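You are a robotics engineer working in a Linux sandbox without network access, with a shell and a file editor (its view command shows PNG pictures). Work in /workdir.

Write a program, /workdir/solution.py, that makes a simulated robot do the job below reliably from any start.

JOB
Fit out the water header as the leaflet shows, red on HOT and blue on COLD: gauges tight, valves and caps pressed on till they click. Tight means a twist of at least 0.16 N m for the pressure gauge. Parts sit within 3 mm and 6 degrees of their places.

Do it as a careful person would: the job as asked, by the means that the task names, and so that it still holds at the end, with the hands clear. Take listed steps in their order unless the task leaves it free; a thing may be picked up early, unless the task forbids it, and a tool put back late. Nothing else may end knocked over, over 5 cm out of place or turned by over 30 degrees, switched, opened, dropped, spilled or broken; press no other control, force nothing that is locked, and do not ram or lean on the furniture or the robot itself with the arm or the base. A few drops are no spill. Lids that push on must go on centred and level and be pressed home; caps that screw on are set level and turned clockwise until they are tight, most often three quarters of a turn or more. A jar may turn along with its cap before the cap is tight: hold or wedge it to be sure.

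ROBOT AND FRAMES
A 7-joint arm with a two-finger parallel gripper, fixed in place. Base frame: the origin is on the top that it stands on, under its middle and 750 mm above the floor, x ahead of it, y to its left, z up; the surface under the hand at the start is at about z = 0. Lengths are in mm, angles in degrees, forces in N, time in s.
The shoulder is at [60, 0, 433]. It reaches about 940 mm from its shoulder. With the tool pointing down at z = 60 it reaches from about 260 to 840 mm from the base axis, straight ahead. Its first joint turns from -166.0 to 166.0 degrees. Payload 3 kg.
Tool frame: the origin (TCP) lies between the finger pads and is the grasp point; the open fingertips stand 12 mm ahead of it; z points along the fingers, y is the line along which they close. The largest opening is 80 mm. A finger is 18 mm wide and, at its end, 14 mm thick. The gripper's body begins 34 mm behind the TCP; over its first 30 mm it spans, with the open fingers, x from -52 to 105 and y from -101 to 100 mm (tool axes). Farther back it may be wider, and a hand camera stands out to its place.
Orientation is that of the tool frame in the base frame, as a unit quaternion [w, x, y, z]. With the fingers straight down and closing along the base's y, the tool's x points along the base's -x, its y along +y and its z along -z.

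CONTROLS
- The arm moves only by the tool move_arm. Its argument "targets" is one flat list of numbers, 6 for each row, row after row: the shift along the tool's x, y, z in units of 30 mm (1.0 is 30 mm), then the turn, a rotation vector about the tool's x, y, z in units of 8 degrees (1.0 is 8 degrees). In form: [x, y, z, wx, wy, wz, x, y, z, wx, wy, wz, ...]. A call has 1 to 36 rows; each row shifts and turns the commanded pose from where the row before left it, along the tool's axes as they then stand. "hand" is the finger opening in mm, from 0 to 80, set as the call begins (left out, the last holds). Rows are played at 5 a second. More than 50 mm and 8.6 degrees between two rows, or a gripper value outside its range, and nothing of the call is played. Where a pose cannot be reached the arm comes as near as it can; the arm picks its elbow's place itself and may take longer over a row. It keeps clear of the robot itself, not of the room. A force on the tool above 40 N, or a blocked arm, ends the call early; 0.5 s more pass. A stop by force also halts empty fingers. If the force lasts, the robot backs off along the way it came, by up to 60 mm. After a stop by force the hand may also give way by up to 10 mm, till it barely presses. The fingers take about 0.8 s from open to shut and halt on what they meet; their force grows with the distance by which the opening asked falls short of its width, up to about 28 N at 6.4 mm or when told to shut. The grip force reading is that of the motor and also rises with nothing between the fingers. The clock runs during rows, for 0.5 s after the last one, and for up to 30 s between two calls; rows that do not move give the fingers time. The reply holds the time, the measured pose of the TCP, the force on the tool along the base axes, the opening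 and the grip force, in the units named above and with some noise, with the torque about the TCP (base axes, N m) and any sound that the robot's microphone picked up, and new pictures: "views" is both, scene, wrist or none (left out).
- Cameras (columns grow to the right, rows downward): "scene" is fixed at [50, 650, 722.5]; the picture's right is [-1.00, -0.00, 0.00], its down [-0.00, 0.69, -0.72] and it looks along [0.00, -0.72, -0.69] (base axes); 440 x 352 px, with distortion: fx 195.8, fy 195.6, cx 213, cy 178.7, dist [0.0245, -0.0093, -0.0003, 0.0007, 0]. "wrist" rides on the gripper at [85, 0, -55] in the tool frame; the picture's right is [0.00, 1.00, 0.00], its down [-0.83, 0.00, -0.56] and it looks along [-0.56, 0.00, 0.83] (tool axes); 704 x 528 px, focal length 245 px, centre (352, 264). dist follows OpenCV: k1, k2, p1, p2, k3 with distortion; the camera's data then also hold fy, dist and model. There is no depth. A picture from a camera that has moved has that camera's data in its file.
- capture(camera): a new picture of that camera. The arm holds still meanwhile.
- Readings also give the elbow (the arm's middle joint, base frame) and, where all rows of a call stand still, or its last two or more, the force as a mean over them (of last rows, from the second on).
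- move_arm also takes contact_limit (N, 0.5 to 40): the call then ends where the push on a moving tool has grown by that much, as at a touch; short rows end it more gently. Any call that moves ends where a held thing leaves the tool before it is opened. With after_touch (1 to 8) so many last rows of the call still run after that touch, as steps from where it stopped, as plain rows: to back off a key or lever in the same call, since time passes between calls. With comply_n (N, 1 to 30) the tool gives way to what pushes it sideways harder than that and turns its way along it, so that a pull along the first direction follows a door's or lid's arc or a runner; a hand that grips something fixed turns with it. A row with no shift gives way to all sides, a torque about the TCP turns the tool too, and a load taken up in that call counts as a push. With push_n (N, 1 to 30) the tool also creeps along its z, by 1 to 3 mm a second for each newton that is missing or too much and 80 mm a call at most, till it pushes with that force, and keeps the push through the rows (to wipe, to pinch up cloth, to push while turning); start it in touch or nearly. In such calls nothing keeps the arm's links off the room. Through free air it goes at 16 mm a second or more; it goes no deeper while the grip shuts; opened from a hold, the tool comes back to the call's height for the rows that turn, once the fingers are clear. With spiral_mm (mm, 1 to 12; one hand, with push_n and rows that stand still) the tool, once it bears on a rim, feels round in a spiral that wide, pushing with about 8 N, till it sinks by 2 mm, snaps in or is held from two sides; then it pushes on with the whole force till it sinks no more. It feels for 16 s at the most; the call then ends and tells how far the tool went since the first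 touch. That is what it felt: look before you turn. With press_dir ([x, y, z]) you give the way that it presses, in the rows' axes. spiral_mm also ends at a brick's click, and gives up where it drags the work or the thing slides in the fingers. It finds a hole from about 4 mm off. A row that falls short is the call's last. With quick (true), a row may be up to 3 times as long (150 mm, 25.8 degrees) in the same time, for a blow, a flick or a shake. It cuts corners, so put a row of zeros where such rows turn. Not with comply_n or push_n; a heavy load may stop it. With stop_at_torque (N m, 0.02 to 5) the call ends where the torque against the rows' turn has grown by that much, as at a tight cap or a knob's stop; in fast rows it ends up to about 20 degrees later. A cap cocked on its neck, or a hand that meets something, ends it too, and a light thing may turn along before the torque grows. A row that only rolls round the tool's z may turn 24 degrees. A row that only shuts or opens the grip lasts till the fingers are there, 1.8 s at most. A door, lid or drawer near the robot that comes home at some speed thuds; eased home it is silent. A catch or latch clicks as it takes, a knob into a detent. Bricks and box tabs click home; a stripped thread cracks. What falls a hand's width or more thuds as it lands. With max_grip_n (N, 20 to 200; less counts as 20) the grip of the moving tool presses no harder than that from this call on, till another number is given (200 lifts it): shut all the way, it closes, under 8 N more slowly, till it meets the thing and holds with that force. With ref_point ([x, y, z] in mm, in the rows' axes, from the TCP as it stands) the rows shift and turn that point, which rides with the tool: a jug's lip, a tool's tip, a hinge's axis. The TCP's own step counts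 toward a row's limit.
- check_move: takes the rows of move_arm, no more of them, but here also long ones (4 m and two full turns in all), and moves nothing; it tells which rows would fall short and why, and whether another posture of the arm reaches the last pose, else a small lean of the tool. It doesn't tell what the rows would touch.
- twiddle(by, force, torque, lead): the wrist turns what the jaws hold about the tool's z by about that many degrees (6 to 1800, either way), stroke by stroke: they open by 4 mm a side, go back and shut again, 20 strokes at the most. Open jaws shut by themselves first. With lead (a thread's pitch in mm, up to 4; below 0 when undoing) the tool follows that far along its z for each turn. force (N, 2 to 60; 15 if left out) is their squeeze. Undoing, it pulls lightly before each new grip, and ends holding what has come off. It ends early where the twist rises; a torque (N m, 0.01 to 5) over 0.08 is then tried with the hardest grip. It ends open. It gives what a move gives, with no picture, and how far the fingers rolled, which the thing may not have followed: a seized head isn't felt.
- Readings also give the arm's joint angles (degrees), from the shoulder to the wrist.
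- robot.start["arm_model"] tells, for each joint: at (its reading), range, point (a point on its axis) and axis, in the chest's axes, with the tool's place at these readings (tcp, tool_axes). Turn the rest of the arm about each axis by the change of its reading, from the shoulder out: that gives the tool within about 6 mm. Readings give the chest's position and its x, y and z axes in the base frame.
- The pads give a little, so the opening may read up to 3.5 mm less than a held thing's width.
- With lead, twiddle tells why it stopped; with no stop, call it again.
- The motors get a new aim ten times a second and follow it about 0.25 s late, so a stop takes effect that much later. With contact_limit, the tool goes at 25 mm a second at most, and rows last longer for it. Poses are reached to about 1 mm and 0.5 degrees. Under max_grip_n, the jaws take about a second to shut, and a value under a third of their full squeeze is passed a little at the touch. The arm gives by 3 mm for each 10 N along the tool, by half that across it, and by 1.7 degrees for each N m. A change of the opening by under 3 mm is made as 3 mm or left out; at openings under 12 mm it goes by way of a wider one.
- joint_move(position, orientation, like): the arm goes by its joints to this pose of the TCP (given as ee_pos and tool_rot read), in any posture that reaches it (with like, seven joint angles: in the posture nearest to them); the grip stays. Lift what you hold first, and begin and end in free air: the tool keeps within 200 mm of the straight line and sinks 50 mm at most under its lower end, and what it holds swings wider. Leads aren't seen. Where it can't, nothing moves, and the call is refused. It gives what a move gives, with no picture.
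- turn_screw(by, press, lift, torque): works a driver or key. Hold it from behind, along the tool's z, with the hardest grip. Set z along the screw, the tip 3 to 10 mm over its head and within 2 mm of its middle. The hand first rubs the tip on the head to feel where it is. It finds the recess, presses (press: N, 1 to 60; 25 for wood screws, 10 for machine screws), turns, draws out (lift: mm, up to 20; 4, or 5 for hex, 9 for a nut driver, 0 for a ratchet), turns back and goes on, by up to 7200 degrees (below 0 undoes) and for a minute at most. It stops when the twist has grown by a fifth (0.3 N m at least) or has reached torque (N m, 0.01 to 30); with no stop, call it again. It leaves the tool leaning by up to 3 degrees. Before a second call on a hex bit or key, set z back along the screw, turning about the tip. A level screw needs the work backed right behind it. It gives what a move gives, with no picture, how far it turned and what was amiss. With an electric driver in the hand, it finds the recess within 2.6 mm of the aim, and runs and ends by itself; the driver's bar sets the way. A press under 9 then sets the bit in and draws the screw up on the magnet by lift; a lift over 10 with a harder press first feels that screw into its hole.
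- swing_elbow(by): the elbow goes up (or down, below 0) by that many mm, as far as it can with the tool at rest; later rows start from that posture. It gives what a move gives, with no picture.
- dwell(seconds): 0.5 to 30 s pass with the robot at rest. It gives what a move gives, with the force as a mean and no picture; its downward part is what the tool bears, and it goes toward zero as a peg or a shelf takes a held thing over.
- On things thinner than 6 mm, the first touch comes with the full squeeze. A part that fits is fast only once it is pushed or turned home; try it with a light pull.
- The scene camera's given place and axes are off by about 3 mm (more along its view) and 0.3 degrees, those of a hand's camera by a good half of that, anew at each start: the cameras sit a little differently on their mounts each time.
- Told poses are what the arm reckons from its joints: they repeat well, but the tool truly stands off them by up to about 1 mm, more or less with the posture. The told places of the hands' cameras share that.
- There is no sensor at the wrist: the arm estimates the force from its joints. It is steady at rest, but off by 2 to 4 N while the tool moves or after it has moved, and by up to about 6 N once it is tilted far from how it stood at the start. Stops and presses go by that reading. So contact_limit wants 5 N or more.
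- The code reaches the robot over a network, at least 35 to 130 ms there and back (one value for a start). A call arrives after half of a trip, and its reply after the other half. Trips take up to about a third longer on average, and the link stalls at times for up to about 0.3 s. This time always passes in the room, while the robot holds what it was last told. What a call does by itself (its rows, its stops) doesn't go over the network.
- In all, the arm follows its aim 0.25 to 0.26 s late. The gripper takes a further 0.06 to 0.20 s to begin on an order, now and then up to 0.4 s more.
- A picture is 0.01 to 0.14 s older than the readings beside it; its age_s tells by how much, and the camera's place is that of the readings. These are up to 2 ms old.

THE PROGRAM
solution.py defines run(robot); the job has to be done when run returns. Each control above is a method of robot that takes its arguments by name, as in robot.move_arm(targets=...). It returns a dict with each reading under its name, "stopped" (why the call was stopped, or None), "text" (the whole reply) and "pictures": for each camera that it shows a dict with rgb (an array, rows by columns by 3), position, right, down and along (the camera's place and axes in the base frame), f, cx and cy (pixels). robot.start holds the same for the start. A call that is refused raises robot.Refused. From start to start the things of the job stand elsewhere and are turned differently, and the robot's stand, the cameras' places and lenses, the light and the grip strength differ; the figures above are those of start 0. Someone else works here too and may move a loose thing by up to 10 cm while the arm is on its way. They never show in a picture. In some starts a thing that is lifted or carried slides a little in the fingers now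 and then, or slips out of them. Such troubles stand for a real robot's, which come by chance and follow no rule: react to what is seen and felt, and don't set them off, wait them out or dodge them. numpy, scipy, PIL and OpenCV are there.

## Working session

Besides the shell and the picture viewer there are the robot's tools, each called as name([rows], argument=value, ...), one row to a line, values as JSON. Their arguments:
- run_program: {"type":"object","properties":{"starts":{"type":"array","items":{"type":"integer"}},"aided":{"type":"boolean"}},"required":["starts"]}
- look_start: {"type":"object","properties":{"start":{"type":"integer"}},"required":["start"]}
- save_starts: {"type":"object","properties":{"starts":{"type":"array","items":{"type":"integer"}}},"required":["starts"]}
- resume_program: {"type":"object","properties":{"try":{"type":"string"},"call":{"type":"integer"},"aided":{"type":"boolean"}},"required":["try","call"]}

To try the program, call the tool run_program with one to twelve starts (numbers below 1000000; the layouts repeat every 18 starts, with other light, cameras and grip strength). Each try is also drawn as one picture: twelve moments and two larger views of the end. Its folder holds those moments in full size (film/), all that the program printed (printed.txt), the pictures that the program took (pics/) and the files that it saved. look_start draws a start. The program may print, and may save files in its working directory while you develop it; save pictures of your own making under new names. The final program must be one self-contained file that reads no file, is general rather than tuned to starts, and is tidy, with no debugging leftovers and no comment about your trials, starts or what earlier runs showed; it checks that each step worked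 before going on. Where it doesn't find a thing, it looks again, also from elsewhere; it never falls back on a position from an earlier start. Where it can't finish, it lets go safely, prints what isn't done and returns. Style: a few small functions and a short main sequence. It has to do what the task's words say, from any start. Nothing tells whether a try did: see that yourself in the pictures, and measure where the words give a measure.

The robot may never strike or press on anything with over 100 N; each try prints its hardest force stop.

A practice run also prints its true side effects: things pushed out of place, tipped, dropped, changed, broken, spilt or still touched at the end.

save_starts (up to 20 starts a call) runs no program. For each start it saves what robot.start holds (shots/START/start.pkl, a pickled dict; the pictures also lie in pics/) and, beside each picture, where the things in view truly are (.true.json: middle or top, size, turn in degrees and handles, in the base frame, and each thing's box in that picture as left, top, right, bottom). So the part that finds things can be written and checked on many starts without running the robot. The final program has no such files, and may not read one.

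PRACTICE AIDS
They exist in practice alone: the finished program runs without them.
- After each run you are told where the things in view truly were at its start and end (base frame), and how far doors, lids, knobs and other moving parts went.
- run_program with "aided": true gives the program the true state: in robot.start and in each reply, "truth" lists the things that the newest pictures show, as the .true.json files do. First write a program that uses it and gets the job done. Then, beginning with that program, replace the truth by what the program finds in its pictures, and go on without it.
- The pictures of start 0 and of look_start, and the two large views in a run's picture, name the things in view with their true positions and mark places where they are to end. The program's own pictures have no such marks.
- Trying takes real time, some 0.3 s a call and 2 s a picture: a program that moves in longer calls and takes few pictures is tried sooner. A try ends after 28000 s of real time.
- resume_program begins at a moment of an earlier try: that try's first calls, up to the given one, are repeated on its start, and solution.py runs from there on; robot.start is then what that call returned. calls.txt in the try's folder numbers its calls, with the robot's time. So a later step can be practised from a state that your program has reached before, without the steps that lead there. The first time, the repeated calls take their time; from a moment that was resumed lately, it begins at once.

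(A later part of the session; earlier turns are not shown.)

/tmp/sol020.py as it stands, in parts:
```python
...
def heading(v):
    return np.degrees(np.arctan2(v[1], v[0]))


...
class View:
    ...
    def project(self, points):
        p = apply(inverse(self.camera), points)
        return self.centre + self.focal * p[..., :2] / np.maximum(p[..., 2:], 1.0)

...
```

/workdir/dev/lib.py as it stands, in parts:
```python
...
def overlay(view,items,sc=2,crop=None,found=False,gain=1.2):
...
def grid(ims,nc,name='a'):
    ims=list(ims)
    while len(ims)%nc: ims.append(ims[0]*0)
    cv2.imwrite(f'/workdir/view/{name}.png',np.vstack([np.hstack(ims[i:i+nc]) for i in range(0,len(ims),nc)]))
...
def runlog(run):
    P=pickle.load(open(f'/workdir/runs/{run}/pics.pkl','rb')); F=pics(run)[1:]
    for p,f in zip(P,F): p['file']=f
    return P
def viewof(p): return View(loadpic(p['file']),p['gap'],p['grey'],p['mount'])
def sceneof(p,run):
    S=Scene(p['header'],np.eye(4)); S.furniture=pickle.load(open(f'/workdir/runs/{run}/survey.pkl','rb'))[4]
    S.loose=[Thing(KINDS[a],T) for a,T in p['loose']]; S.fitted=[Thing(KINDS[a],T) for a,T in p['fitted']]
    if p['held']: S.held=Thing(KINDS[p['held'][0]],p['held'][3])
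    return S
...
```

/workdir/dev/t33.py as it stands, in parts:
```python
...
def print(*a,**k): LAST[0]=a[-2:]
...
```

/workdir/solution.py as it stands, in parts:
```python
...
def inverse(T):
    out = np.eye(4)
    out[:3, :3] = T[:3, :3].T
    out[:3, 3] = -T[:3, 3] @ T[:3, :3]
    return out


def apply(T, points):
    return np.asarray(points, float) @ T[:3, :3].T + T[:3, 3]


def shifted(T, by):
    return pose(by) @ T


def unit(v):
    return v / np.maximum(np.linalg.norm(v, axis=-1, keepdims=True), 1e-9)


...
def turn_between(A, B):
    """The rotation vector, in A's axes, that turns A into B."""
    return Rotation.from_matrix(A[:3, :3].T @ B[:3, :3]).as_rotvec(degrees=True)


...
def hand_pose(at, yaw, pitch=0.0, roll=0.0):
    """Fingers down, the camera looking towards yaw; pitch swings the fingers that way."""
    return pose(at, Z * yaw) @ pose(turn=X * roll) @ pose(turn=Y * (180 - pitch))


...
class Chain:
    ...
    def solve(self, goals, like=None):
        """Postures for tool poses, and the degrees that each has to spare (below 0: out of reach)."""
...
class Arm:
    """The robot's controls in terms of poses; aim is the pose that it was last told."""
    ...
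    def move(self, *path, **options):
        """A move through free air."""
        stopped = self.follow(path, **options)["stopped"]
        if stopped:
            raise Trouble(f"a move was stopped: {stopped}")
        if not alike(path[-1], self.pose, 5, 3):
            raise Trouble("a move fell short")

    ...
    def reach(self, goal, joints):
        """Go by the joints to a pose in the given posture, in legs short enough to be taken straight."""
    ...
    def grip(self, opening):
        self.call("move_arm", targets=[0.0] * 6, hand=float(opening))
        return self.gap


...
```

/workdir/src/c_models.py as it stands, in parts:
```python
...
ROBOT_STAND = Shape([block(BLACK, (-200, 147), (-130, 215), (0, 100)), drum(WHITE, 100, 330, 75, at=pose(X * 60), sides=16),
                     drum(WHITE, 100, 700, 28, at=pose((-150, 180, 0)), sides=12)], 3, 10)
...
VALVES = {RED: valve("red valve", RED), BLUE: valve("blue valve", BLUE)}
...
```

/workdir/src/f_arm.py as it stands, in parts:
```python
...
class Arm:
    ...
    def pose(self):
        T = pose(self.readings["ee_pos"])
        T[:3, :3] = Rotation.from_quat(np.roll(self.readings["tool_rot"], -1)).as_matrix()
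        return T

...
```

run_program(starts=[12,2,16,15], aided=true)

```text
start 12: the program ran to its end; ended at 1333 s after 792 calls; force stops 0; side effects: none; picture: runs/027_start12/film.png
truly, at the start (base frame, mm): red pipe stub middle [435.0, 100.0, 45.0], turned -90.0 degrees; red pipe stub middle [435.0, 150.0, 45.0], turned -90.0 degrees; red pipe stub middle [435.0, 200.0, 45.0], turned -90.0 degrees; blue pipe stub middle [421.0, -411.0, 45.0], turned -92.0 degrees; blue pipe stub middle [420.0, -461.0, 45.0], turned -92.0 degrees; blue pipe stub middle [418.0, -511.0, 45.0], turned -92.0 degrees; red valve middle [285.0, -162.0, 11.0], turned -121.0 degrees; test cap middle [204.0, 113.0, 14.0], turned 132.0 degrees; red valve middle [272.0, -65.0, 11.0], turned -70.0 degrees; test cap middle [403.0, 330.0, 14.0], turned -29.0 degrees; red valve middle [522.0, 178.0, 11.0], turned -178.0 degrees; test cap middle [434.0, 408.0, 14.0], turned 125.0 degrees; blue valve middle [90.0, -385.0, 11.0], turned 86.0 degrees; test cap middle [189.0, -67.0, 14.0], turned 89.0 degrees; blue valve middle [496.0, -409.0, 11.0], turned 150.0 degrees; test cap middle [319.0, -316.0, 14.0], turned 109.0 degrees
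truly, at the end (base frame, mm): red pipe stub middle [481.0, -175.0, 134.0], turned -136.0 degrees; red pipe stub middle [482.0, -25.0, 134.0], turned -91.0 degrees; red pipe stub middle [482.0, -100.0, 134.0], turned 88.0 degrees; blue pipe stub middle [398.0, -25.0, 134.0], turned 143.0 degrees; blue pipe stub middle [398.0, -100.0, 134.0], turned -60.0 degrees; blue pipe stub middle [398.0, -175.0, 134.0], turned -76.0 degrees; red valve middle [476.0, -25.0, 85.0], turned -90.0 degrees; test cap middle [398.0, -100.0, 170.0], turned 132.0 degrees; red valve middle [476.0, -100.0, 85.0], turned -90.0 degrees; test cap middle [482.0, -25.0, 170.0], turned -121.0 degrees; red valve middle [476.0, -175.0, 85.0], turned -90.0 degrees; test cap middle [482.0, -100.0, 170.0], turned -9.0 degrees; blue valve middle [392.0, -25.0, 85.0], turned -90.0 degrees; test cap middle [398.0, -175.0, 170.0], turned 101.0 degrees; blue valve middle [392.0, -175.0, 85.0], turned -91.0 degrees; test cap middle [398.0, -25.0, 170.0], turned 100.0 degrees
cap on COLD outlet 1: the part slipped out of the fingers
All parts are fitted.
calls 792 t 1332.7 cpu 124

start 2: the program ran to its end; ended at 764 s after 329 calls; force stops 0; side effects: none; picture: runs/027_start2/film.png
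truly, at the start (base frame, mm): red pipe stub middle [166.0, 449.0, 45.0], turned -45.0 degrees; red pipe stub middle [131.0, 484.0, 45.0], turned -45.0 degrees; red pipe stub middle [95.0, 520.0, 45.0], turned -45.0 degrees; blue pipe stub middle [508.0, 85.0, 45.0], turned -45.0 degrees; blue pipe stub middle [543.0, 50.0, 45.0], turned -45.0 degrees; blue pipe stub middle [579.0, 15.0, 45.0], turned -45.0 degrees; red valve middle [191.0, 206.0, 11.0], turned -109.0 degrees; test cap middle [42.0, 329.0, 14.0], turned -72.0 degrees; red valve middle [93.0, 632.0, 11.0], turned -87.0 degrees; test cap middle [244.0, 460.0, 14.0], turned 42.0 degrees; red valve middle [205.0, 524.0, 11.0], turned -90.0 degrees; test cap middle [-63.0, 400.0, 14.0], turned 99.0 degrees; blue valve middle [560.0, 156.0, 11.0], turned -46.0 degrees; test cap middle [373.0, 86.0, 14.0], turned 79.0 degrees; blue valve middle [698.0, 20.0, 11.0], turned -5.0 degrees; test cap middle [267.0, 90.0, 14.0], turned 77.0 degrees
truly, at the end (base frame, mm): red pipe stub middle [166.0, 449.0, 45.0], turned -45.0 degrees; red pipe stub middle [131.0, 484.0, 45.0], turned -45.0 degrees; red pipe stub middle [95.0, 520.0, 45.0], turned -45.0 degrees; blue pipe stub middle [508.0, 85.0, 45.0], turned -45.0 degrees; blue pipe stub middle [543.0, 50.0, 45.0], turned -45.0 degrees; blue pipe stub middle [579.0, 15.0, 45.0], turned -45.0 degrees; red valve middle [191.0, 206.0, 11.0], turned -109.0 degrees; test cap middle [42.0, 329.0, 14.0], turned -72.0 degrees; red valve middle [284.0, 390.0, 85.0], turned -44.0 degrees; test cap middle [-120.0, 508.0, 14.0], turned -20.0 degrees; red valve middle [337.0, 337.0, 85.0], turned -45.0 degrees; test cap middle [-63.0, 400.0, 14.0], turned 99.0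 degrees; blue valve middle [436.0, -301.0, 11.0], turned -47.0 degrees; test cap middle [373.0, 86.0, 14.0], turned 79.0 degrees; blue valve middle [698.0, 20.0, 11.0], turned -5.0 degrees; test cap middle [267.0, 90.0, 14.0], turned 77.0 degrees
NOT HOME gauge on HOT True
NOT HOME gauge on HOT True
NOT HOME gauge on HOT True
NOT HOME gauge on HOT True
NOT HOME gauge on HOT True
NOT HOME gauge on HOT True
red valve on HOT outlet 3: a move fell short
red valve on HOT outlet 3: a move fell short
red valve on HOT outlet 3: a move fell short
red valve on HOT outlet 3: a move fell short
red valve on HOT outlet 3: a move fell short
red valve on HOT outlet 3: a move fell short
red valve on HOT outlet 3: a move fell short
red valve on HOT outlet 3: a move fell short
Stopped: red valve on HOT outlet 3 could not be fitted. Not done: red valve on HOT outlet 3, blue valve on COLD outlet 1, blue valve on COLD outlet 2, blue valve on COLD outlet 3, red stub on HOT outlet 1, red stub on HOT outlet 2, red stub on HOT outlet 3, blue stub on COLD outlet 1, blue stub on COLD outlet 2, blue stub on COLD outlet 3, cap on HOT outlet 1, cap on HOT outlet 2, cap on HOT outlet 3, cap on COLD outlet 1, cap on COLD outlet 2, cap on COLD outlet 3
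calls 329 t 764.1 cpu 66

start 16: the program ran to its end; ended at 1363 s after 771 calls; force stops 0; side effects: none; picture: runs/027_start16/film.png
truly, at the start (base frame, mm): red pipe stub middle [233.0, 280.0, 45.0], turned -55.0 degrees; red pipe stub middle [205.0, 321.0, 45.0], turned -55.0 degrees; red pipe stub middle [176.0, 362.0, 45.0], turned -55.0 degrees; blue pipe stub middle [581.0, -32.0, 45.0], turned -52.0 degrees; blue pipe stub middle [612.0, -71.0, 45.0], turned -52.0 degrees; blue pipe stub middle [643.0, -110.0, 45.0], turned -52.0 degrees; red valve middle [13.0, 426.0, 11.0], turned 55.0 degrees; test cap middle [251.0, -55.0, 14.0], turned 68.0 degrees; red valve middle [296.0, 365.0, 11.0], turned 143.0 degrees; red valve middle [188.0, 117.0, 11.0], turned -83.0 degrees; test cap middle [79.0, 447.0, 14.0], turned -100.0 degrees; blue valve middle [700.0, -212.0, 11.0], turned 127.0 degrees; test cap middle [345.0, 23.0, 14.0], turned -61.0 degrees; blue valve middle [763.0, -122.0, 11.0], turned 156.0 degrees; test cap middle [514.0, -293.0, 14.0], turned -11.0 degrees; blue valve middle [638.0, 33.0, 11.0], turned 77.0 degrees
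truly, at the end (base frame, mm): red pipe stub middle [465.0, 146.0, 134.0], turned -105.0 degrees; red pipe stub middle [411.0, 199.0, 134.0], turned -14.0 degrees; red pipe stub middle [358.0, 252.0, 134.0], turned -44.0 degrees; blue pipe stub middle [353.0, 140.0, 134.0], turned 131.0 degrees; blue pipe stub middle [405.0, 86.0, 134.0], turned 122.0 degrees; blue pipe stub middle [299.0, 193.0, 134.0], turned -76.0 degrees; red valve middle [354.0, 248.0, 85.0], turned -45.0 degrees; test cap middle [353.0, 140.0, 170.0], turned -30.0 degrees; red valve middle [407.0, 195.0, 85.0], turned -46.0 degrees; test cap middle [299.0, 193.0, 170.0], turned -59.0 degrees; red valve middle [460.0, 142.0, 85.0], turned -45.0 degrees; test cap middle [358.0, 252.0, 170.0], turned -88.0 degrees; blue valve middle [348.0, 136.0, 85.0], turned -44.0 degrees; test cap middle [405.0, 86.0, 170.0], turned -25.0 degrees; blue valve middle [295.0, 189.0, 85.0], turned -45.0 degrees; test cap middle [411.0, 199.0, 170.0], turned 129.0 degrees
All parts are fitted.
calls 771 t 1363.0 cpu 121

start 15: the program ran to its end; ended at 1323 s after 763 calls; force stops 0; side effects: none; picture: runs/027_start15/film.png
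truly, at the start (base frame, mm): red pipe stub middle [429.0, 41.0, 45.0], turned -93.0 degrees; red pipe stub middle [431.0, 91.0, 45.0], turned -93.0 degrees; red pipe stub middle [433.0, 140.0, 45.0], turned -93.0 degrees; blue pipe stub middle [440.0, -425.0, 45.0], turned -89.0 degrees; blue pipe stub middle [441.0, -475.0, 45.0], turned -89.0 degrees; blue pipe stub middle [442.0, -525.0, 45.0], turned -89.0 degrees; red valve middle [512.0, 36.0, 11.0], turned 44.0 degrees; test cap middle [321.0, -230.0, 14.0], turned -120.0 degrees; red valve middle [219.0, -111.0, 11.0], turned -166.0 degrees; test cap middle [286.0, 52.0, 14.0], turned 28.0 degrees; red valve middle [332.0, -70.0, 14.0], turned -21.0 degrees; test cap middle [355.0, 170.0, 14.0], turned 165.0 degrees; blue valve middle [480.0, -600.0, 11.0], turned -179.0 degrees; test cap middle [337.0, -472.0, 14.0], turned -86.0 degrees; blue valve middle [234.0, -303.0, 11.0], turned 67.0 degrees; test cap middle [395.0, -663.0, 14.0], turned -6.0 degrees
truly, at the end (base frame, mm): red pipe stub middle [482.0, -226.0, 134.0], turned -48.0 degrees; red pipe stub middle [482.0, -151.0, 134.0], turned -136.0 degrees; red pipe stub middle [482.0, -75.0, 134.0], turned -134.0 degrees; blue pipe stub middle [398.0, -75.0, 134.0], turned 179.0 degrees; blue pipe stub middle [398.0, -150.0, 134.0], turned -33.0 degrees; blue pipe stub middle [398.0, -226.0, 134.0], turned -63.0 degrees; red valve middle [476.0, -150.0, 85.0], turned -89.0 degrees; test cap middle [398.0, -226.0, 170.0], turned -107.0 degrees; red valve middle [476.0, -75.0, 85.0], turned -90.0 degrees; test cap middle [398.0, -150.0, 170.0], turned -20.0 degrees; red valve middle [476.0, -225.0, 85.0], turned -90.0 degrees; test cap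 middle [398.0, -75.0, 170.0], turned 50.0 degrees; blue valve middle [392.0, -150.0, 85.0], turned -89.0 degrees; test cap middle [482.0, -151.0, 170.0], turned -163.0 degrees; blue valve middle [392.0, -75.0, 85.0], turned -90.0 degrees; test cap middle [482.0, -75.0, 170.0], turned -53.0 degrees
MOVED red valve [  -5.28 -463.62   13.67]
NOT HOME blue valve on COLD outlet 1 True
MOVED cap [ 143.83 -490.11   13.61]
MOVED cap [ 134.55 -422.28   13.62]
All parts are fitted.
calls 763 t 1322.8 cpu 123
```

```bash
cd /workdir && sed -n '/take gauge on HOT/,/take gauge on COLD/p' runs/027_start2/log.txt | cut -c1-260 | head -70; echo ......; grep -n -B12 -A8 "fell short" runs/027_start2/log.txt | cut -c1-240 | head -60
```

```text
take gauge on HOT [ 430.37 -184.63   19.5 ] 0 [28. 61.  0.  0.  0. 18.] 0.0 True
 #74 move_arm {} t 150.1 p [-446.7 -163.3  264.6] F [-0.2, 0.1, -0.4] gap 35.6 j [ 101   13    8  129   -3   38 -144]  
 #75 move_arm {'hand': 68.0} t 151.4 p [-446.7 -163.3  264.4] F [-0.2, 0.0, -0.4] gap 67.5 j [ 101   13    8  129   -3   38 -144]  
 #76 joint_move {} t 154.0 p [ 28.8  96.  256.2] F [-1.1, 2.9, -0.6] gap 67.5 j [  43    8    4  139   -1   34 -110]  
 #77 joint_move {} t 156.6 p [ 430.4 -185.3  247.5] F [-1.2, 1.2, 0.0] gap 67.5 j [ -6   2 -11 148   0  30 -77]  
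 #78 move_arm {} t 158.3 p [ 430.9 -184.4   97.5] F [0.7, -0.8, 1.6] gap 67.5 j [-11  28  -3 144  10   8 -85]  
 #79 picture 16
   closer 1.66 1.66
 #80 move_arm {} t 159.6 p [ 430.4 -184.6   81.5] F [0.9, -0.6, 0.1] gap 67.5 j [-12  31  -2 143  10   6 -85]  
 #81 move_arm {'contact_limit': 8} t 162.5 p [ 430.9 -184.4   32.1] F [-0.9, 1.5, 0.6] gap 67.5 j [-14  40   0 139  10   1 -85]  
 #82 move_arm {'hand': 0.0} t 164.2 p [ 430.8 -184.4   32.1] F [-1.0, 1.4, 0.6] gap 49.0 j [-14  40   0 139  10   1 -85]  
 #83 move_arm {} t 165.9 p [ 430.5 -184.6   61.6] F [0.2, 0.7, -0.7] gap 49.0 j [-13  35  -1 142  10   4 -84]  
 #84 move_arm {} t 167.4 p [ 430.2 -184.8  136.3] F [-0.4, 1.3, -1.3] gap 49.0 j [ -8  21  -6 146   9  13 -84]  
 #85 move_arm {} t 168.5 p [ 430.7 -184.4  155.1] F [-0.2, 0.3, -1.7] gap 49.0 j [ -7  18  -8 147   8  16 -83]  
 #86 joint_move {} t 170.2 p [323.  -46.1 143.2] F [-2.3, 0.1, -0.3] gap 49.0 j [ 10  20  -3 146   3  14 -49]  
 #87 joint_move {} t 171.8 p [165.1  42.  130.7] F [-0.2, 0.2, -1.2] gap 49.0 j [ 30  23   0 144   2  13 -18]  
 #88 move_arm {} t 172.9 p [165.   42.1 130.5] F [1.4, 0.9, -0.9] gap 49.0 j [ 30  23   0 144   2  13 -17]  
 #89 move_arm {} t 173.9 p [165.4  41.7 116.9] F [-1.2, 0.8, 0.5] gap 49.0 j [ 30  25   0 143   2  11 -18]  
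 #90 picture 17
   held gauge [-0.07  0.31 -0.61] [-0.06  0.14  0.48] 1.11 1.11
   site [-0.15 -0.24  0.01]
 #91 move_arm {} t 175.6 p [165.3  41.6 108.5] F [-0.3, -0.6, -0.1] gap 49.0 j [ 30  27   0 143   2  10 -18]  
 #92 move_arm {'contact_limit': 7} t 178.3 p [164.9  42.   92.6] F [-1.4, 0.6, 1.5] gap 49.0 j [ 30  30   0 142   2   8 -18] stopped in row 10: the force on the tool changed by as much as was asked; the commanded po 
   foot 60.65789339479363 mouth 68.0 seat 56.0
 #93 twiddle {'by': 720, 'force': 15, 'lead': 1.5, 'torque': 0.25} t 232.1 p [164.8  42.4  89.8] F [-0.5, 0.4, -0.2] gap 73.9 j [ 24  30   4 142  -7   7 -10]  {'fingers rolled': '720.0', 'strokes': '6'}
 #94 twiddle {'by': 720, 'force': 15, 'lead': 1.5, 'torque': 0.25} t 271.6 p [165.1  42.   87.7] F [1.2, 2.2, 1.2] gap 73.6 j [ 22  31   5 142  -8   7 -10] the twist at the wrist rose to the torque asked for {'fingers rolled': '344.0', 'strokes': '5'}
   screwed 55.77394366574451 True
 #95 move_arm {'hand': 79.0} t 272.6 p [165.1  42.   87.7] F [1.2, 2.3, 1.2] gap 78.7 j [ 22  31   5 142  -8   7 -10]  
 #96 move_arm {} t 274.1 p [164.8  42.  132.6] F [-0.9, 0.7, 1.9] gap 78.7 j [ 20  23   8 144  -6  12 -11]  
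 #97 picture 18
   on seat 0.53 0.86 0.91
NOT HOME gauge on HOT True
 #98 move_arm {'hand': 68.0} t 275.6 p [164.6  41.9 132.8] F [-0.7, 0.3, -0.4] gap 67.5 j [ 20  23   8 144  -6  12 -11]  
 #99 move_arm {} t 277.0 p [164.5  41.8 145.2] F [-1.9, 1.3, -0.1] gap 67.5 j [ 21  20   6 144  -8  15 -10]  
 #100 picture 19
   on seat 0.6 0.87 0.92
 #101 move_arm {} t 278.4 p [164.8  42.  138.6] F [-0.5, 1.4, -0.1] gap 67.5 j [ 22  22   6 144  -8  14  -9]  
 #102 move_arm {'contact_limit': 8} t 281.4 p [164.6  42.1  89. ] F [-1.3, 1.7, 0.2] gap 67.5 j [ 24  30   3 141 -10   8  -8]  
 #103 move_arm {'hand': 0.0} t 283.0 p [164.8  42.2  89.1] F [-0.6, 1.6, 0.2] gap 48.4 j [ 24  30   3 141 -10   8  -8]  
 #104 move_arm {} t 284.1 p [164.8  42.2  89.1] F [-0.6, 1.7, 0.1] gap 48.4 j [ 24  30   3 141 -10   8  -8]  
 #105 twiddle {'by': 720, 'force': 15, 'lead': 1.5, 'torque': 0.25} t 296.6 p [164.8  42.4  88.9] F [0.2, 1.6, 0.5] gap 73.4 j [ 25  30   3 141  -8   8  -4] the twist at the wrist rose to the torque asked for {'fingers rolled': '2.0', 'strokes': '2'}
   screwed 55.98278869855866 True
 #106 move_arm {'hand': 79.0} t 297.6 p [164.8  42.4  88.8] F [0.2, 1.6, 0.5] gap 79.5 j [ 25  30   3 141  -8   8  -4]  
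 #107 move_arm {} t 299.3 p [164.8  42.4 133.7] F [-1.7, 1.5, 0.1] gap 79.5 j [ 23  22   5 144  -7  14  -5]  
 #108 picture 20
   on seat 0.54 0.87 0.91
NOT HOME gauge on HOT True
 #109 move_arm {'hand': 68.0} t 300.7 p [164.8  42.4 133.6] F [-1.8, 1.6, 0.1] gap 67.5 j [ 23  22   5 144  -7  14  -5]  
 #110 move_arm {} t 302.1 p [165.   42.3 144.6] F [-0.8, 0.8, 0.0] gap 67.5 j [ 22  21   6 144  -8  16 -10]  
 #111 picture 21
   on seat 0.62 0.87 0.92
 #112 move_arm {} t 303.4 p [165.3  41.2 138.2] F [-1.6, 0.7, -0.3] gap 67.5 j [ 22  22   6 144  -9  15  -9]  
 #113 move_arm {'contact_limit': 8} t 306.3 p [165.1  41.3  88. ] F [-2.3, 2.5, 1.4] gap 67.5 j [ 24  31   3 141 -11   9  -8]  
 #114 move_arm {'hand': 0.0} t 307.9 p [164.9  41.3  88.1] F [-2.3, 2.8, 1.1] gap 48.7 j [ 24  31   3 141 -11   9  -8]  
 #115 move_arm {} t 308.9 p [164.9  41.3  88.1] F [-2.1, 2.8, 1.1] gap 48.7 j [ 24  31   3 141 -11   9  -8]  
 #116 twiddle {'by': 720, 'force': 15, 'lead': 1.5, 'torque': 0.25} t 321.5 p [164.8  41.5  87.9] F [-1.2, 0.0, 0.2] gap 74.5 j [ 25  31   2 141  -8   8  -3] the twist at the wrist rose to the torque asked for {'fingers rolled': '1.0', 'strokes': '2'}
   screwed 56.16652169715513 True
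 #117 move_arm {'hand': 79.0} t 322.6 p [164.8  41.5  87.8] F [-1.1, 0.1, 0.2] gap 78.7 j [ 25  31   2 141  -8   8  -3]  
 #118 move_arm {} t 324.2 p [164.9  41.5 132.9] F [-1.3, 0.5, 0.0] gap 78.7 j [ 24  22   4 144  -7  14  -4]  
 #119 picture 22
   on seat 0.52 0.85 0.93
NOT HOME gauge on HOT True
 #120 move_arm {'hand': 68.0} t 325.6 p [164.8  41.4 132.8] F [-1.3, 0.4, 0.0] gap 67.5 j [ 24  22   4 144  -7  14  -4]  
 #121 move_arm {} t 327.0 p [165.3  42.3 144.6] F [0.0, 0.7, 0.1] gap 67.5 j [ 21  21   6 144  -8  16 -10]  
 #122 picture 23
   on seat 0.61 0.86 0.91
 #123 move_arm {} t 328.4 p [165.1  42.  138.5] F [-1.7, 2.7, -1.5] gap 67.5 j [ 22  22   6 144  -9  15 -10]  
 #124 move_arm {'contact_limit': 8} t 331.2 p [165.3  41.7  88.2] F [-1.3, 1.4, 0.9] gap 67.5 j [ 24  31   3 141 -11   8  -8]  
 #125 move_arm {'hand': 0.0} t 332.9 p [165.   41.7  88.3] F [-2.2, 1.7, 1.7] gap 49.0 j [ 24  31   3 141 -11   8  -8]  
 #126 move_arm {} t 334.0 p [165.   41.7  88.3] F [-2.2, 1.7, 1.7] gap 49.0 j [ 24  31   3 141 -11   8  -8]  
......
376- #303 move_arm {} t 730.5 p [  0.   42.9 109.7] F [-0.3, 1.8, 11.5] gap 23.0 j [ 49  26   1 146  -2   8   8]  {'heard': 'snap'}
377-   pressed 56.36215602215894 snap 11.5
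378- #304 move_arm {} t 731.5 p [  0.   42.9 109.7] F [1.5, 3.2, 2.4] gap 23.0 j [ 49  26   1 146  -2   8   8]  
379- #305 move_arm {'hand': 43.0} t 732.6 p [  1.6  42.3 108.7] F [-0.2, 0.8, 1.1] gap 43.1 j [ 49  26   0 145  -3   8   8]  
380- #306 move_arm {} t 734.1 p [  0.5  41.8 154.3] F [-1.8, 1.0, -0.5] gap 43.1 j [ 49  17   1 148  -2  15   7]  
381- #307 picture 47
382-   on seat 0.91 0.88 0.59
383-   seen red valve on HOT outlet 2 [ 0.55 -0.02  0.55] [-0.21 -0.97  0.27]
384-take red valve on HOT outlet 3 [ -12.5  -154.68   14.21] 90 [ 28.  72. -30.   0.  -2.  10.] 25.1 False
385- #308 move_arm {'hand': 67.0} t 736.0 p [  0.7  41.8 154.1] F [-1.8, 1.1, -0.5] gap 67.2 j [ 49  17   1 148  -2  15   7]  
386- #309 joint_move {} t 737.4 p [ -14.7 -151.   133.5] F [-1.7, 2.6, -0.3] gap 67.2 j [ 57  12   2 161 -11  38  -2]  
387- #310 move_arm {} t 738.4 p [ -14.3 -151.9  110.4] F [-3.1, 2.5, 0.9] gap 67.2 j [ 57  17   2 159 -12  34   0]  {'out of reach, approached as far as the arm can': "row 2 (row 2: the arm would meet the robot's body; short by 25.0 mm and 
388:red valve on HOT outlet 3: a move fell short
389- #311 move_arm {} t 739.5 p [ -14.2 -152.1  150. ] F [-1.8, 1.6, 1.8] gap 67.2 j [ 56   8   4 161 -10  41  -3]  
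390-take red valve on HOT outlet 3 [ -12.5  -154.68   14.21] 90 [ 28.  72. -30.   0.  -2.  10.] 31.1 False
391- #312 move_arm {} t 741.3 p [ -14.2 -151.1  109.4] F [-2.1, 2.9, -0.8] gap 67.2 j [ 59  17   1 159 -12  34  -1]  {'out of reach, approached as far as the arm can': "row 4 (row 4: the arm would meet the robot's body; short by 25.0 mm and
392:red valve on HOT outlet 3: a move fell short
393- #313 move_arm {} t 742.3 p [ -14.5 -150.9  149. ] F [-2.8, 3.8, -0.8] gap 67.2 j [ 58   8   2 161 -10  40  -3]  
394-take red valve on HOT outlet 3 [ -12.5  -154.68   14.21] 90 [ 28.  72. -30.   0.  -2.  10.] 37.1 False
395- #314 move_arm {} t 744.2 p [ -14.7 -151.1  109.7] F [-1.5, 3.1, -0.3] gap 67.2 j [ 58  17   1 159 -12  34  -1]  {'out of reach, approached as far as the arm can': "row 4 (row 4: the arm would meet the robot's body; short by 25.0 mm and
396:red valve on HOT outlet 3: a move fell short
397- #315 move_arm {} t 745.2 p [ -14.3 -151.4  149.7] F [-1.6, 2.4, 0.5] gap 67.2 j [ 57   8   3 161 -10  41  -3]  
398-take red valve on HOT outlet 3 [ -12.5  -154.68   14.21] 90 [ 28.  72. -30.   0.  -2.  10.] 43.1 False
399- #316 move_arm {} t 747.1 p [ -14.  -151.3  109.9] F [-1.7, 2.9, 1.1] gap 67.2 j [ 57  17   2 159 -12  34   0]  {'out of reach, approached as far as the arm can': "row 4 (row 4: the arm would meet the robot's body; short by 25.0 mm and 
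400:red valve on HOT outlet 3: a move fell short
401- #317 move_arm {} t 748.1 p [ -13.8 -151.7  150. ] F [-2.7, 3.5, -1.0] gap 67.2 j [ 56   8   4 161 -10  41  -3]  
402-take red valve on HOT outlet 3 [ -12.5  -154.68   14.21] 90 [ 28.  72. -30.   0.  -2.  10.] 49.1 False
403- #318 move_arm {} t 749.9 p [ -14.1 -151.3  109.7] F [-2.7, 2.4, -1.1] gap 67.2 j [ 57  17   3 159 -13  34   0]  {'out of reach, approached as far as the arm can': "row 4 (row 4: the arm would meet the robot's body; short by 25.0 mm and
404:red valve on HOT outlet 3: a move fell short
405- #319 move_arm {} t 751.0 p [ -14.  -151.6  150.1] F [-2.1, 3.0, 1.0] gap 67.2 j [ 56   8   4 161 -10  41  -2]  
406-take red valve on HOT outlet 3 [ -12.5  -154.68   14.21] 90 [ 28.  72. -30.   0.  -2.  10.] 55.1 False
407- #320 move_arm {} t 752.8 p [ -14.  -151.8  109.8] F [-3.1, 3.2, 0.8] gap 67.2 j [ 58  17   1 159 -11  34  -2]  {'out of reach, approached as far as the arm can': "row 4 (row 4: the arm would meet the robot's body; short by 25.0 mm and 
408:red valve on HOT outlet 3: a move fell short
409- #321 move_arm {} t 753.9 p [ -14.  -151.4  150.2] F [-2.9, 3.6, -0.6] gap 67.2 j [ 58   8   2 161  -9  41  -4]  
410-take red valve on HOT outlet 3 [ -12.5  -154.68   14.21] 90 [ 28.  72. -30.   0.  -2.  10.] 61.1 False
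411- #322 move_arm {} t 755.7 p [ -14.7 -150.9  109.8] F [-1.1, 1.6, -0.3] gap 67.2 j [ 58  17   2 159 -12  34   0]  {'out of reach, approached as far as the arm can': "row 4 (row 4: the arm would meet the robot's body; short by 25.0 mm and
412:red valve on HOT outlet 3: a move fell short
413- #323 move_arm {} t 756.8 p [ -14.5 -150.8  150.3] F [-3.6, 2.5, 1.0] gap 67.2 j [ 57   8   3 161 -10  41  -3]  
414-take red valve on HOT outlet 3 [ -12.5  -154.68   14.21] 90 [ 28.  72. -30.   0.  -2.  10.] 67.1 False
415- #324 move_arm {} t 758.6 p [ -13.8 -151.7  109.8] F [-3.3, 3.0, 0.8] gap 67.2 j [ 57  17   2 159 -13  34   0]  {'out of reach, approached as far as the arm can': "row 4 (row 4: the arm would meet the robot's body; short by 25.0 mm and 
416:red valve on HOT outlet 3: a move fell short
417- #325 move_arm {} t 759.7 p [ -14.1 -152.   150. ] F [-1.5, 2.9, 0.4] gap 67.2 j [ 56   8   4 162 -10  41  -2]  
418-Stopped: red valve on HOT outlet 3 could not be fitted. Not done: red valve on HOT outlet 3, blue valve on COLD outlet 1, blue valve on COLD outlet 2, blue valve on COLD outlet 3, red stub on HOT outlet 1, red stub on HOT outlet 2, red 
419- #326 move_arm {'hand': 80.0} t 760.9 p [ -14.1 -152.   150. ] F [-1.4, 2.8, 0.1] gap 80.1 j [ 56   8   4 162 -10  41  -2]  
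420- #327 joint_move {} t 762.8 p [ 40.3 -85.1 300.1] F [-1.6, 0.1, -1.2] gap 80.1 j [ 45 -30   1 170   1  40   0]  
421- #328 move_arm {} t 764.1 p [  40.1 -109.5  299.8] F [0.0, 1.1, -0.8] gap 80.1 j [ 35 -36  14 174  12  43  -8]  
422- #329 picture 48
423-calls 329 t 764.1 cpu 66
```

```bash
cd /workdir && grep -n "would meet" runs/027_start2/log.txt | head -2 | cut -c150-500; cat dev/resume.py; ls dev; cat > dev/t42.py <<'E'
exec(open('/workdir/dev/lib.py').read())
run='027_start2'; P=runlog(run); p=P[46]; S=sceneof(p,run)
v=[t for t in S.loose if t.kind is VALVES[RED]][0]
print(v.centre, heading(v.pose[:,2]), v.pose[:3,0])
ims=[]
for q in P[:12]:
    V=viewof(q); px=V.project(v.centre)
    if 20<px[0]<684 and 20<px[1]<400: ims.append(overlay(V,[(v.kind.shape,v.pose),(ROBOT_STAND,np.eye(4))],1))
grid(ims[:4],2)
E
OMP_NUM_THREADS=1 python3 dev/t42.py
```

```text
 as the arm can': "row 2 (row 2: the arm would meet the robot's body; short by 25.0 mm and 0.0 degrees)"}
r as the arm can': "row 4 (row 4: the arm would meet the robot's body; short by 25.0 mm and 0.0 degrees)"}
import pickle
START=pickle.load(open('/workdir/shots/1/start.pkl','rb'))
_C=Chain
class Chain(_C):
    def __init__(s,start): _C.__init__(s,start if 'arm_model' in start else START)
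base.py
calib.pkl
collect.py
dbg.py
exp1.py
exp2.py
exp3.py
exp4.py
exp5.py
exp6.py
exp_common.py
g.py
leaf0.pkl
leaf1.pkl
leaf10.pkl
leaf11.pkl
leaf12.pkl
leaf13.pkl
leaf14.pkl
leaf15.pkl
leaf16.pkl
leaf17.pkl
leaf2.pkl
leaf3.pkl
leaf4.pkl
leaf5.pkl
leaf6.pkl
leaf7.pkl
leaf8.pkl
leaf9.pkl
lib.py
models.py
mont.py
resume.py
shapefit.py
sheet.py
sub.py
t1.py
t10.py
t11.py
t12.py
t13.py
t14.py
t15.py
t16.py
t17.py
t18.py
t19.py
t2.py
t20.py
t21.py
t22.py
t23.py
t24.py
t25.py
t3.py
t30.py
t31.py
t32.py
t33.py
t34.py
t35.py
t36.py
t37.py
t38.py
t39.py
t4.py
t40.py
t41.py
t5.py
t6.py
t7.py
t8.py
t9.py
things0.pkl
things1.pkl
things10.pkl
things11.pkl
things12.pkl
things13.pkl
things14.pkl
things15.pkl
things16.pkl
things17.pkl
things2.pkl
things3.pkl
things4.pkl
things5.pkl
things6.pkl
things7.pkl
things8.pkl
things9.pkl
[192.85 210.26  14.21] 161.85000972246314 [-0.28 -0.86 -0.43]
```

View /workdir/view/a.png

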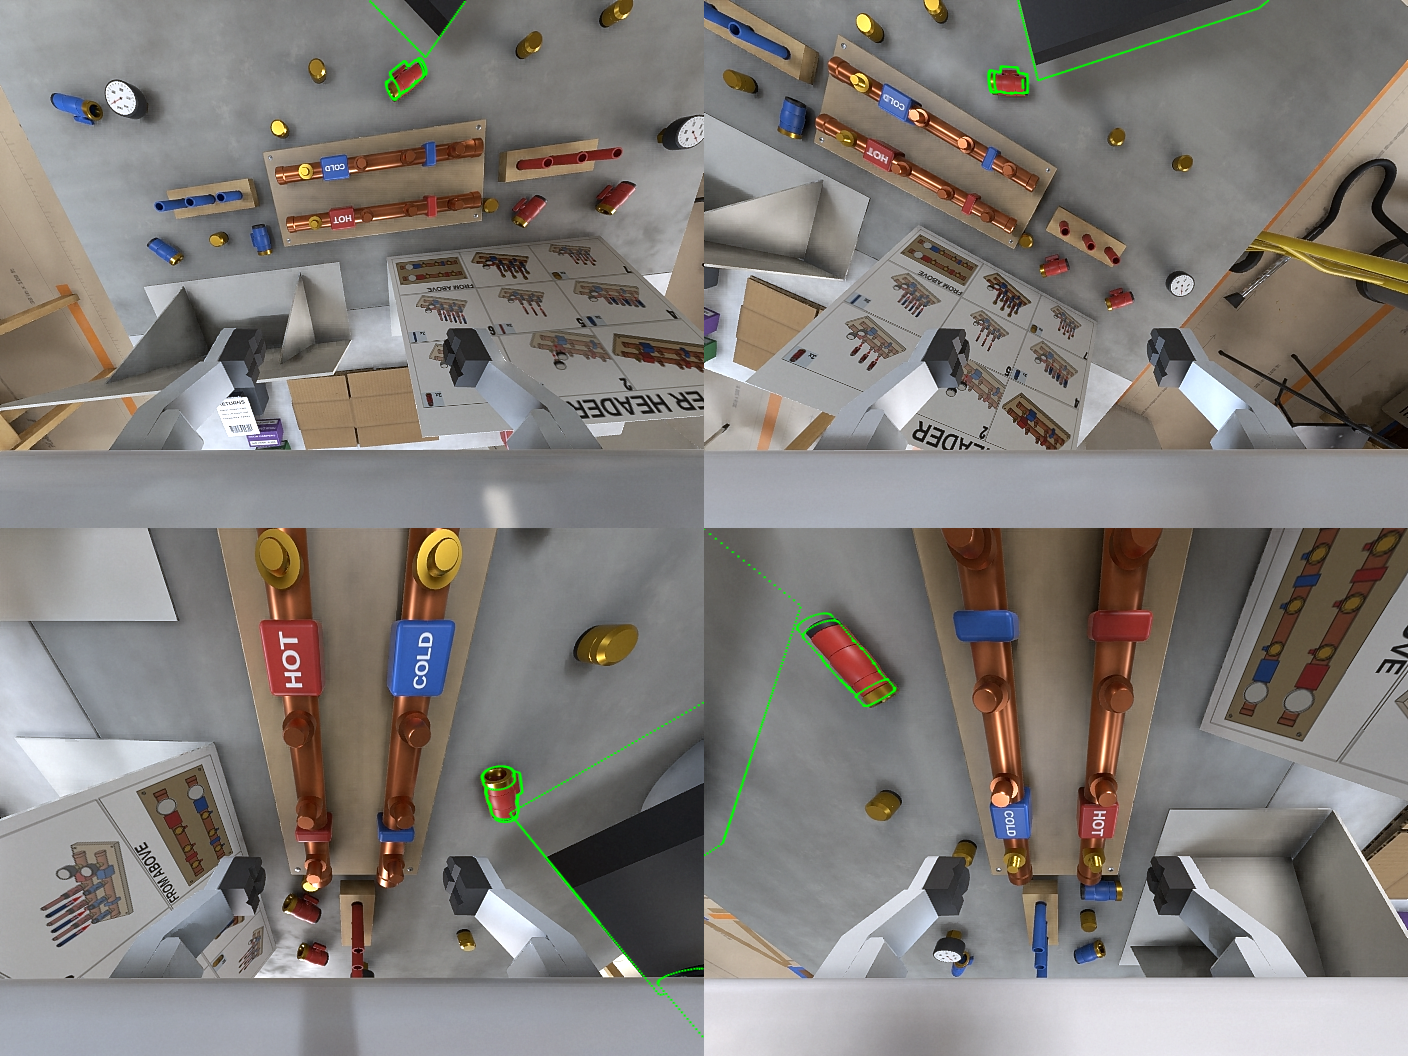

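```bash
cd /workdir && cat > dev/exp7.py <<'E'

import pickle,re,time
def run(robot):
    arm=Arm(robot); rng=np.random.default_rng(0); out=[]
    arm.grip(44)
    t0=time.time()
    for centre in [(200,240),(215,0),(200,-160),(0,290),(0,-240)]:
        b=heading(np.array(centre)-[60,0])
        T=hand_pose((*(np.array([60,0])+unit(np.array(centre)-[60,0.])*340),230),b,0)
        arm.move(shifted(arm.aim,Z*(330-arm.aim[2,3])))
        try:
            arm.reach(shifted(T,Z*100),arm.chain.solve([shifted(T,Z*100)])[0][0]); arm.move(T)
        except Trouble as e: print(e); continue
        for k in range(60):
            at=np.r_[np.array(centre)+rng.uniform(-50,50,2),20]
            G=hand_pose(at,b+rng.uniform(-130,130),rng.choice([-45,-30,-15,0,15,30,45]))
            q,sp=arm.chain.solve([G,shifted(G,Z*170)])
            if sp.min()<3: continue
            path=[arm.aim]+[shifted(G,Z*z) for z in np.arange(170,-1,-5)]
            rows=[np.r_[apply(inverse(A), B[:3, 3]) / 30, turn_between(A, B) / 8] for A, B in zip(path, path[1:])]
            try: r=robot.check_move(targets=np.ravel(rows).tolist())
            except robot.Refused as e: print('refused',e); continue
            out.append((G,q[0],r['text']))
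            if len(out)<4: print({k:str(v)[:300] for k,v in r.items()})
    pickle.dump(out,open('chk.pkl','wb')); print(len(out),time.time()-t0)
E
cat src/*.py dev/exp7.py > solution.py
```

```text
(no output)
```

run_program(starts=[2], aided=true)

```text
start 2: the program ran to its end; ended at 53 s after 109 calls; force stops 0; side effects: none; picture: runs/028_start2/film.png
truly, at the start (base frame, mm): red pipe stub middle [166.0, 449.0, 45.0], turned -45.0 degrees; red pipe stub middle [131.0, 484.0, 45.0], turned -45.0 degrees; red pipe stub middle [95.0, 520.0, 45.0], turned -45.0 degrees; blue pipe stub middle [508.0, 85.0, 45.0], turned -45.0 degrees; blue pipe stub middle [543.0, 50.0, 45.0], turned -45.0 degrees; blue pipe stub middle [579.0, 15.0, 45.0], turned -45.0 degrees; red valve middle [191.0, 206.0, 11.0], turned -109.0 degrees; test cap middle [42.0, 329.0, 14.0], turned -72.0 degrees; red valve middle [93.0, 632.0, 11.0], turned -87.0 degrees; test cap middle [244.0, 460.0, 14.0], turned 42.0 degrees; red valve middle [205.0, 524.0, 11.0], turned -90.0 degrees; test cap middle [-63.0, 400.0, 14.0], turned 99.0 degrees; blue valve middle [560.0, 156.0, 11.0], turned -46.0 degrees; test cap middle [373.0, 86.0, 14.0], turned 79.0 degrees; blue valve middle [698.0, 20.0, 11.0], turned -5.0 degrees; test cap middle [267.0, 90.0, 14.0], turned 77.0 degrees
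truly, at the end (base frame, mm): red pipe stub middle [166.0, 449.0, 45.0], turned -45.0 degrees; red pipe stub middle [131.0, 484.0, 45.0], turned -45.0 degrees; red pipe stub middle [95.0, 520.0, 45.0], turned -45.0 degrees; blue pipe stub middle [508.0, 85.0, 45.0], turned -45.0 degrees; blue pipe stub middle [543.0, 50.0, 45.0], turned -45.0 degrees; blue pipe stub middle [579.0, 15.0, 45.0], turned -45.0 degrees; red valve middle [191.0, 206.0, 11.0], turned -109.0 degrees; test cap middle [42.0, 329.0, 14.0], turned -72.0 degrees; red valve middle [93.0, 632.0, 11.0], turned -87.0 degrees; test cap middle [244.0, 460.0, 14.0], turned 42.0 degrees; red valve middle [205.0, 524.0, 11.0], turned -90.0 degrees; test cap middle [-63.0, 400.0, 14.0], turned 99.0 degrees; blue valve middle [560.0, 156.0, 11.0], turned -46.0 degrees; test cap middle [373.0, 86.0, 14.0], turned 79.0 degrees; blue valve middle [698.0, 20.0, 11.0], turned -5.0 degrees; test cap middle [267.0, 90.0, 14.0], turned 77.0 degrees
{'stopped': 'None', 'text': 'every row is in reach', 'every row is in reach': '', 'truth': "[{'name': 'red pipe stub', 'centre': [166.0, 449.0, 45.0], 'size': [16.0, 16.0, 80.0], 'yaw': -45.0, 'tilt': 0, 'foot_top_z': [5.0, 85.0]}, {'name': 'red pipe stub', 'centre': [131.0, 484.0, 45.0], 'size': [16.0, 16.0, 80.0], 'yaw': -45.0, 'tilt': 0, 'foot_top_z': [5.0, 85.0]}, {'name': 'red pipe st", 'pictures': '{}'}
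{'stopped': 'None', 'text': 'every row is in reach', 'every row is in reach': '', 'truth': "[{'name': 'red pipe stub', 'centre': [166.0, 449.0, 45.0], 'size': [16.0, 16.0, 80.0], 'yaw': -45.0, 'tilt': 0, 'foot_top_z': [5.0, 85.0]}, {'name': 'red pipe stub', 'centre': [131.0, 484.0, 45.0], 'size': [16.0, 16.0, 80.0], 'yaw': -45.0, 'tilt': 0, 'foot_top_z': [5.0, 85.0]}, {'name': 'red pipe st", 'pictures': '{}'}
{'stopped': 'None', 'text': "would fall short: row 1, 2, 3, 4, 5, 6, 7, 8, 9, 10, 11, 12, 13, 14, 15, 16, 17, 18, 19, 20, 21, 22, 23, 24, 25, 26, 27, 28, 29, 30, 31, 32, 33, 34, 35 (row 1: the arm would meet the robot's body; short by 9.0 mm and 12.0 degrees; another posture of the arm reaches the last pose)", 'would fall short': "row 1, 2, 3, 4, 5, 6, 7, 8, 9, 10, 11, 12, 13, 14, 15, 16, 17, 18, 19, 20, 21, 22, 23, 24, 25, 26, 27, 28, 29, 30, 31, 32, 33, 34, 35 (row 1: the arm would meet the robot's body; short by 9.0 mm and 12.0 degrees; another posture of the arm reaches the last pose)", 'truth': "[{'name': 'red pipe stub', 'centre': [166.0, 449.0, 45.0], 'size': [16.0, 16.0, 80.0], 'yaw': -45.0, 'tilt': 0, 'foot_top_z': [5.0, 85.0]}, {'name': 'red pipe stub', 'centre': [131.0, 484.0, 45.0], 'size': [16.0, 16.0, 80.0], 'yaw': -45.0, 'tilt': 0, 'foot_top_z': [5.0, 85.0]}, {'name': 'red pipe st", 'pictures': '{}'}
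88 36.55782127380371
```

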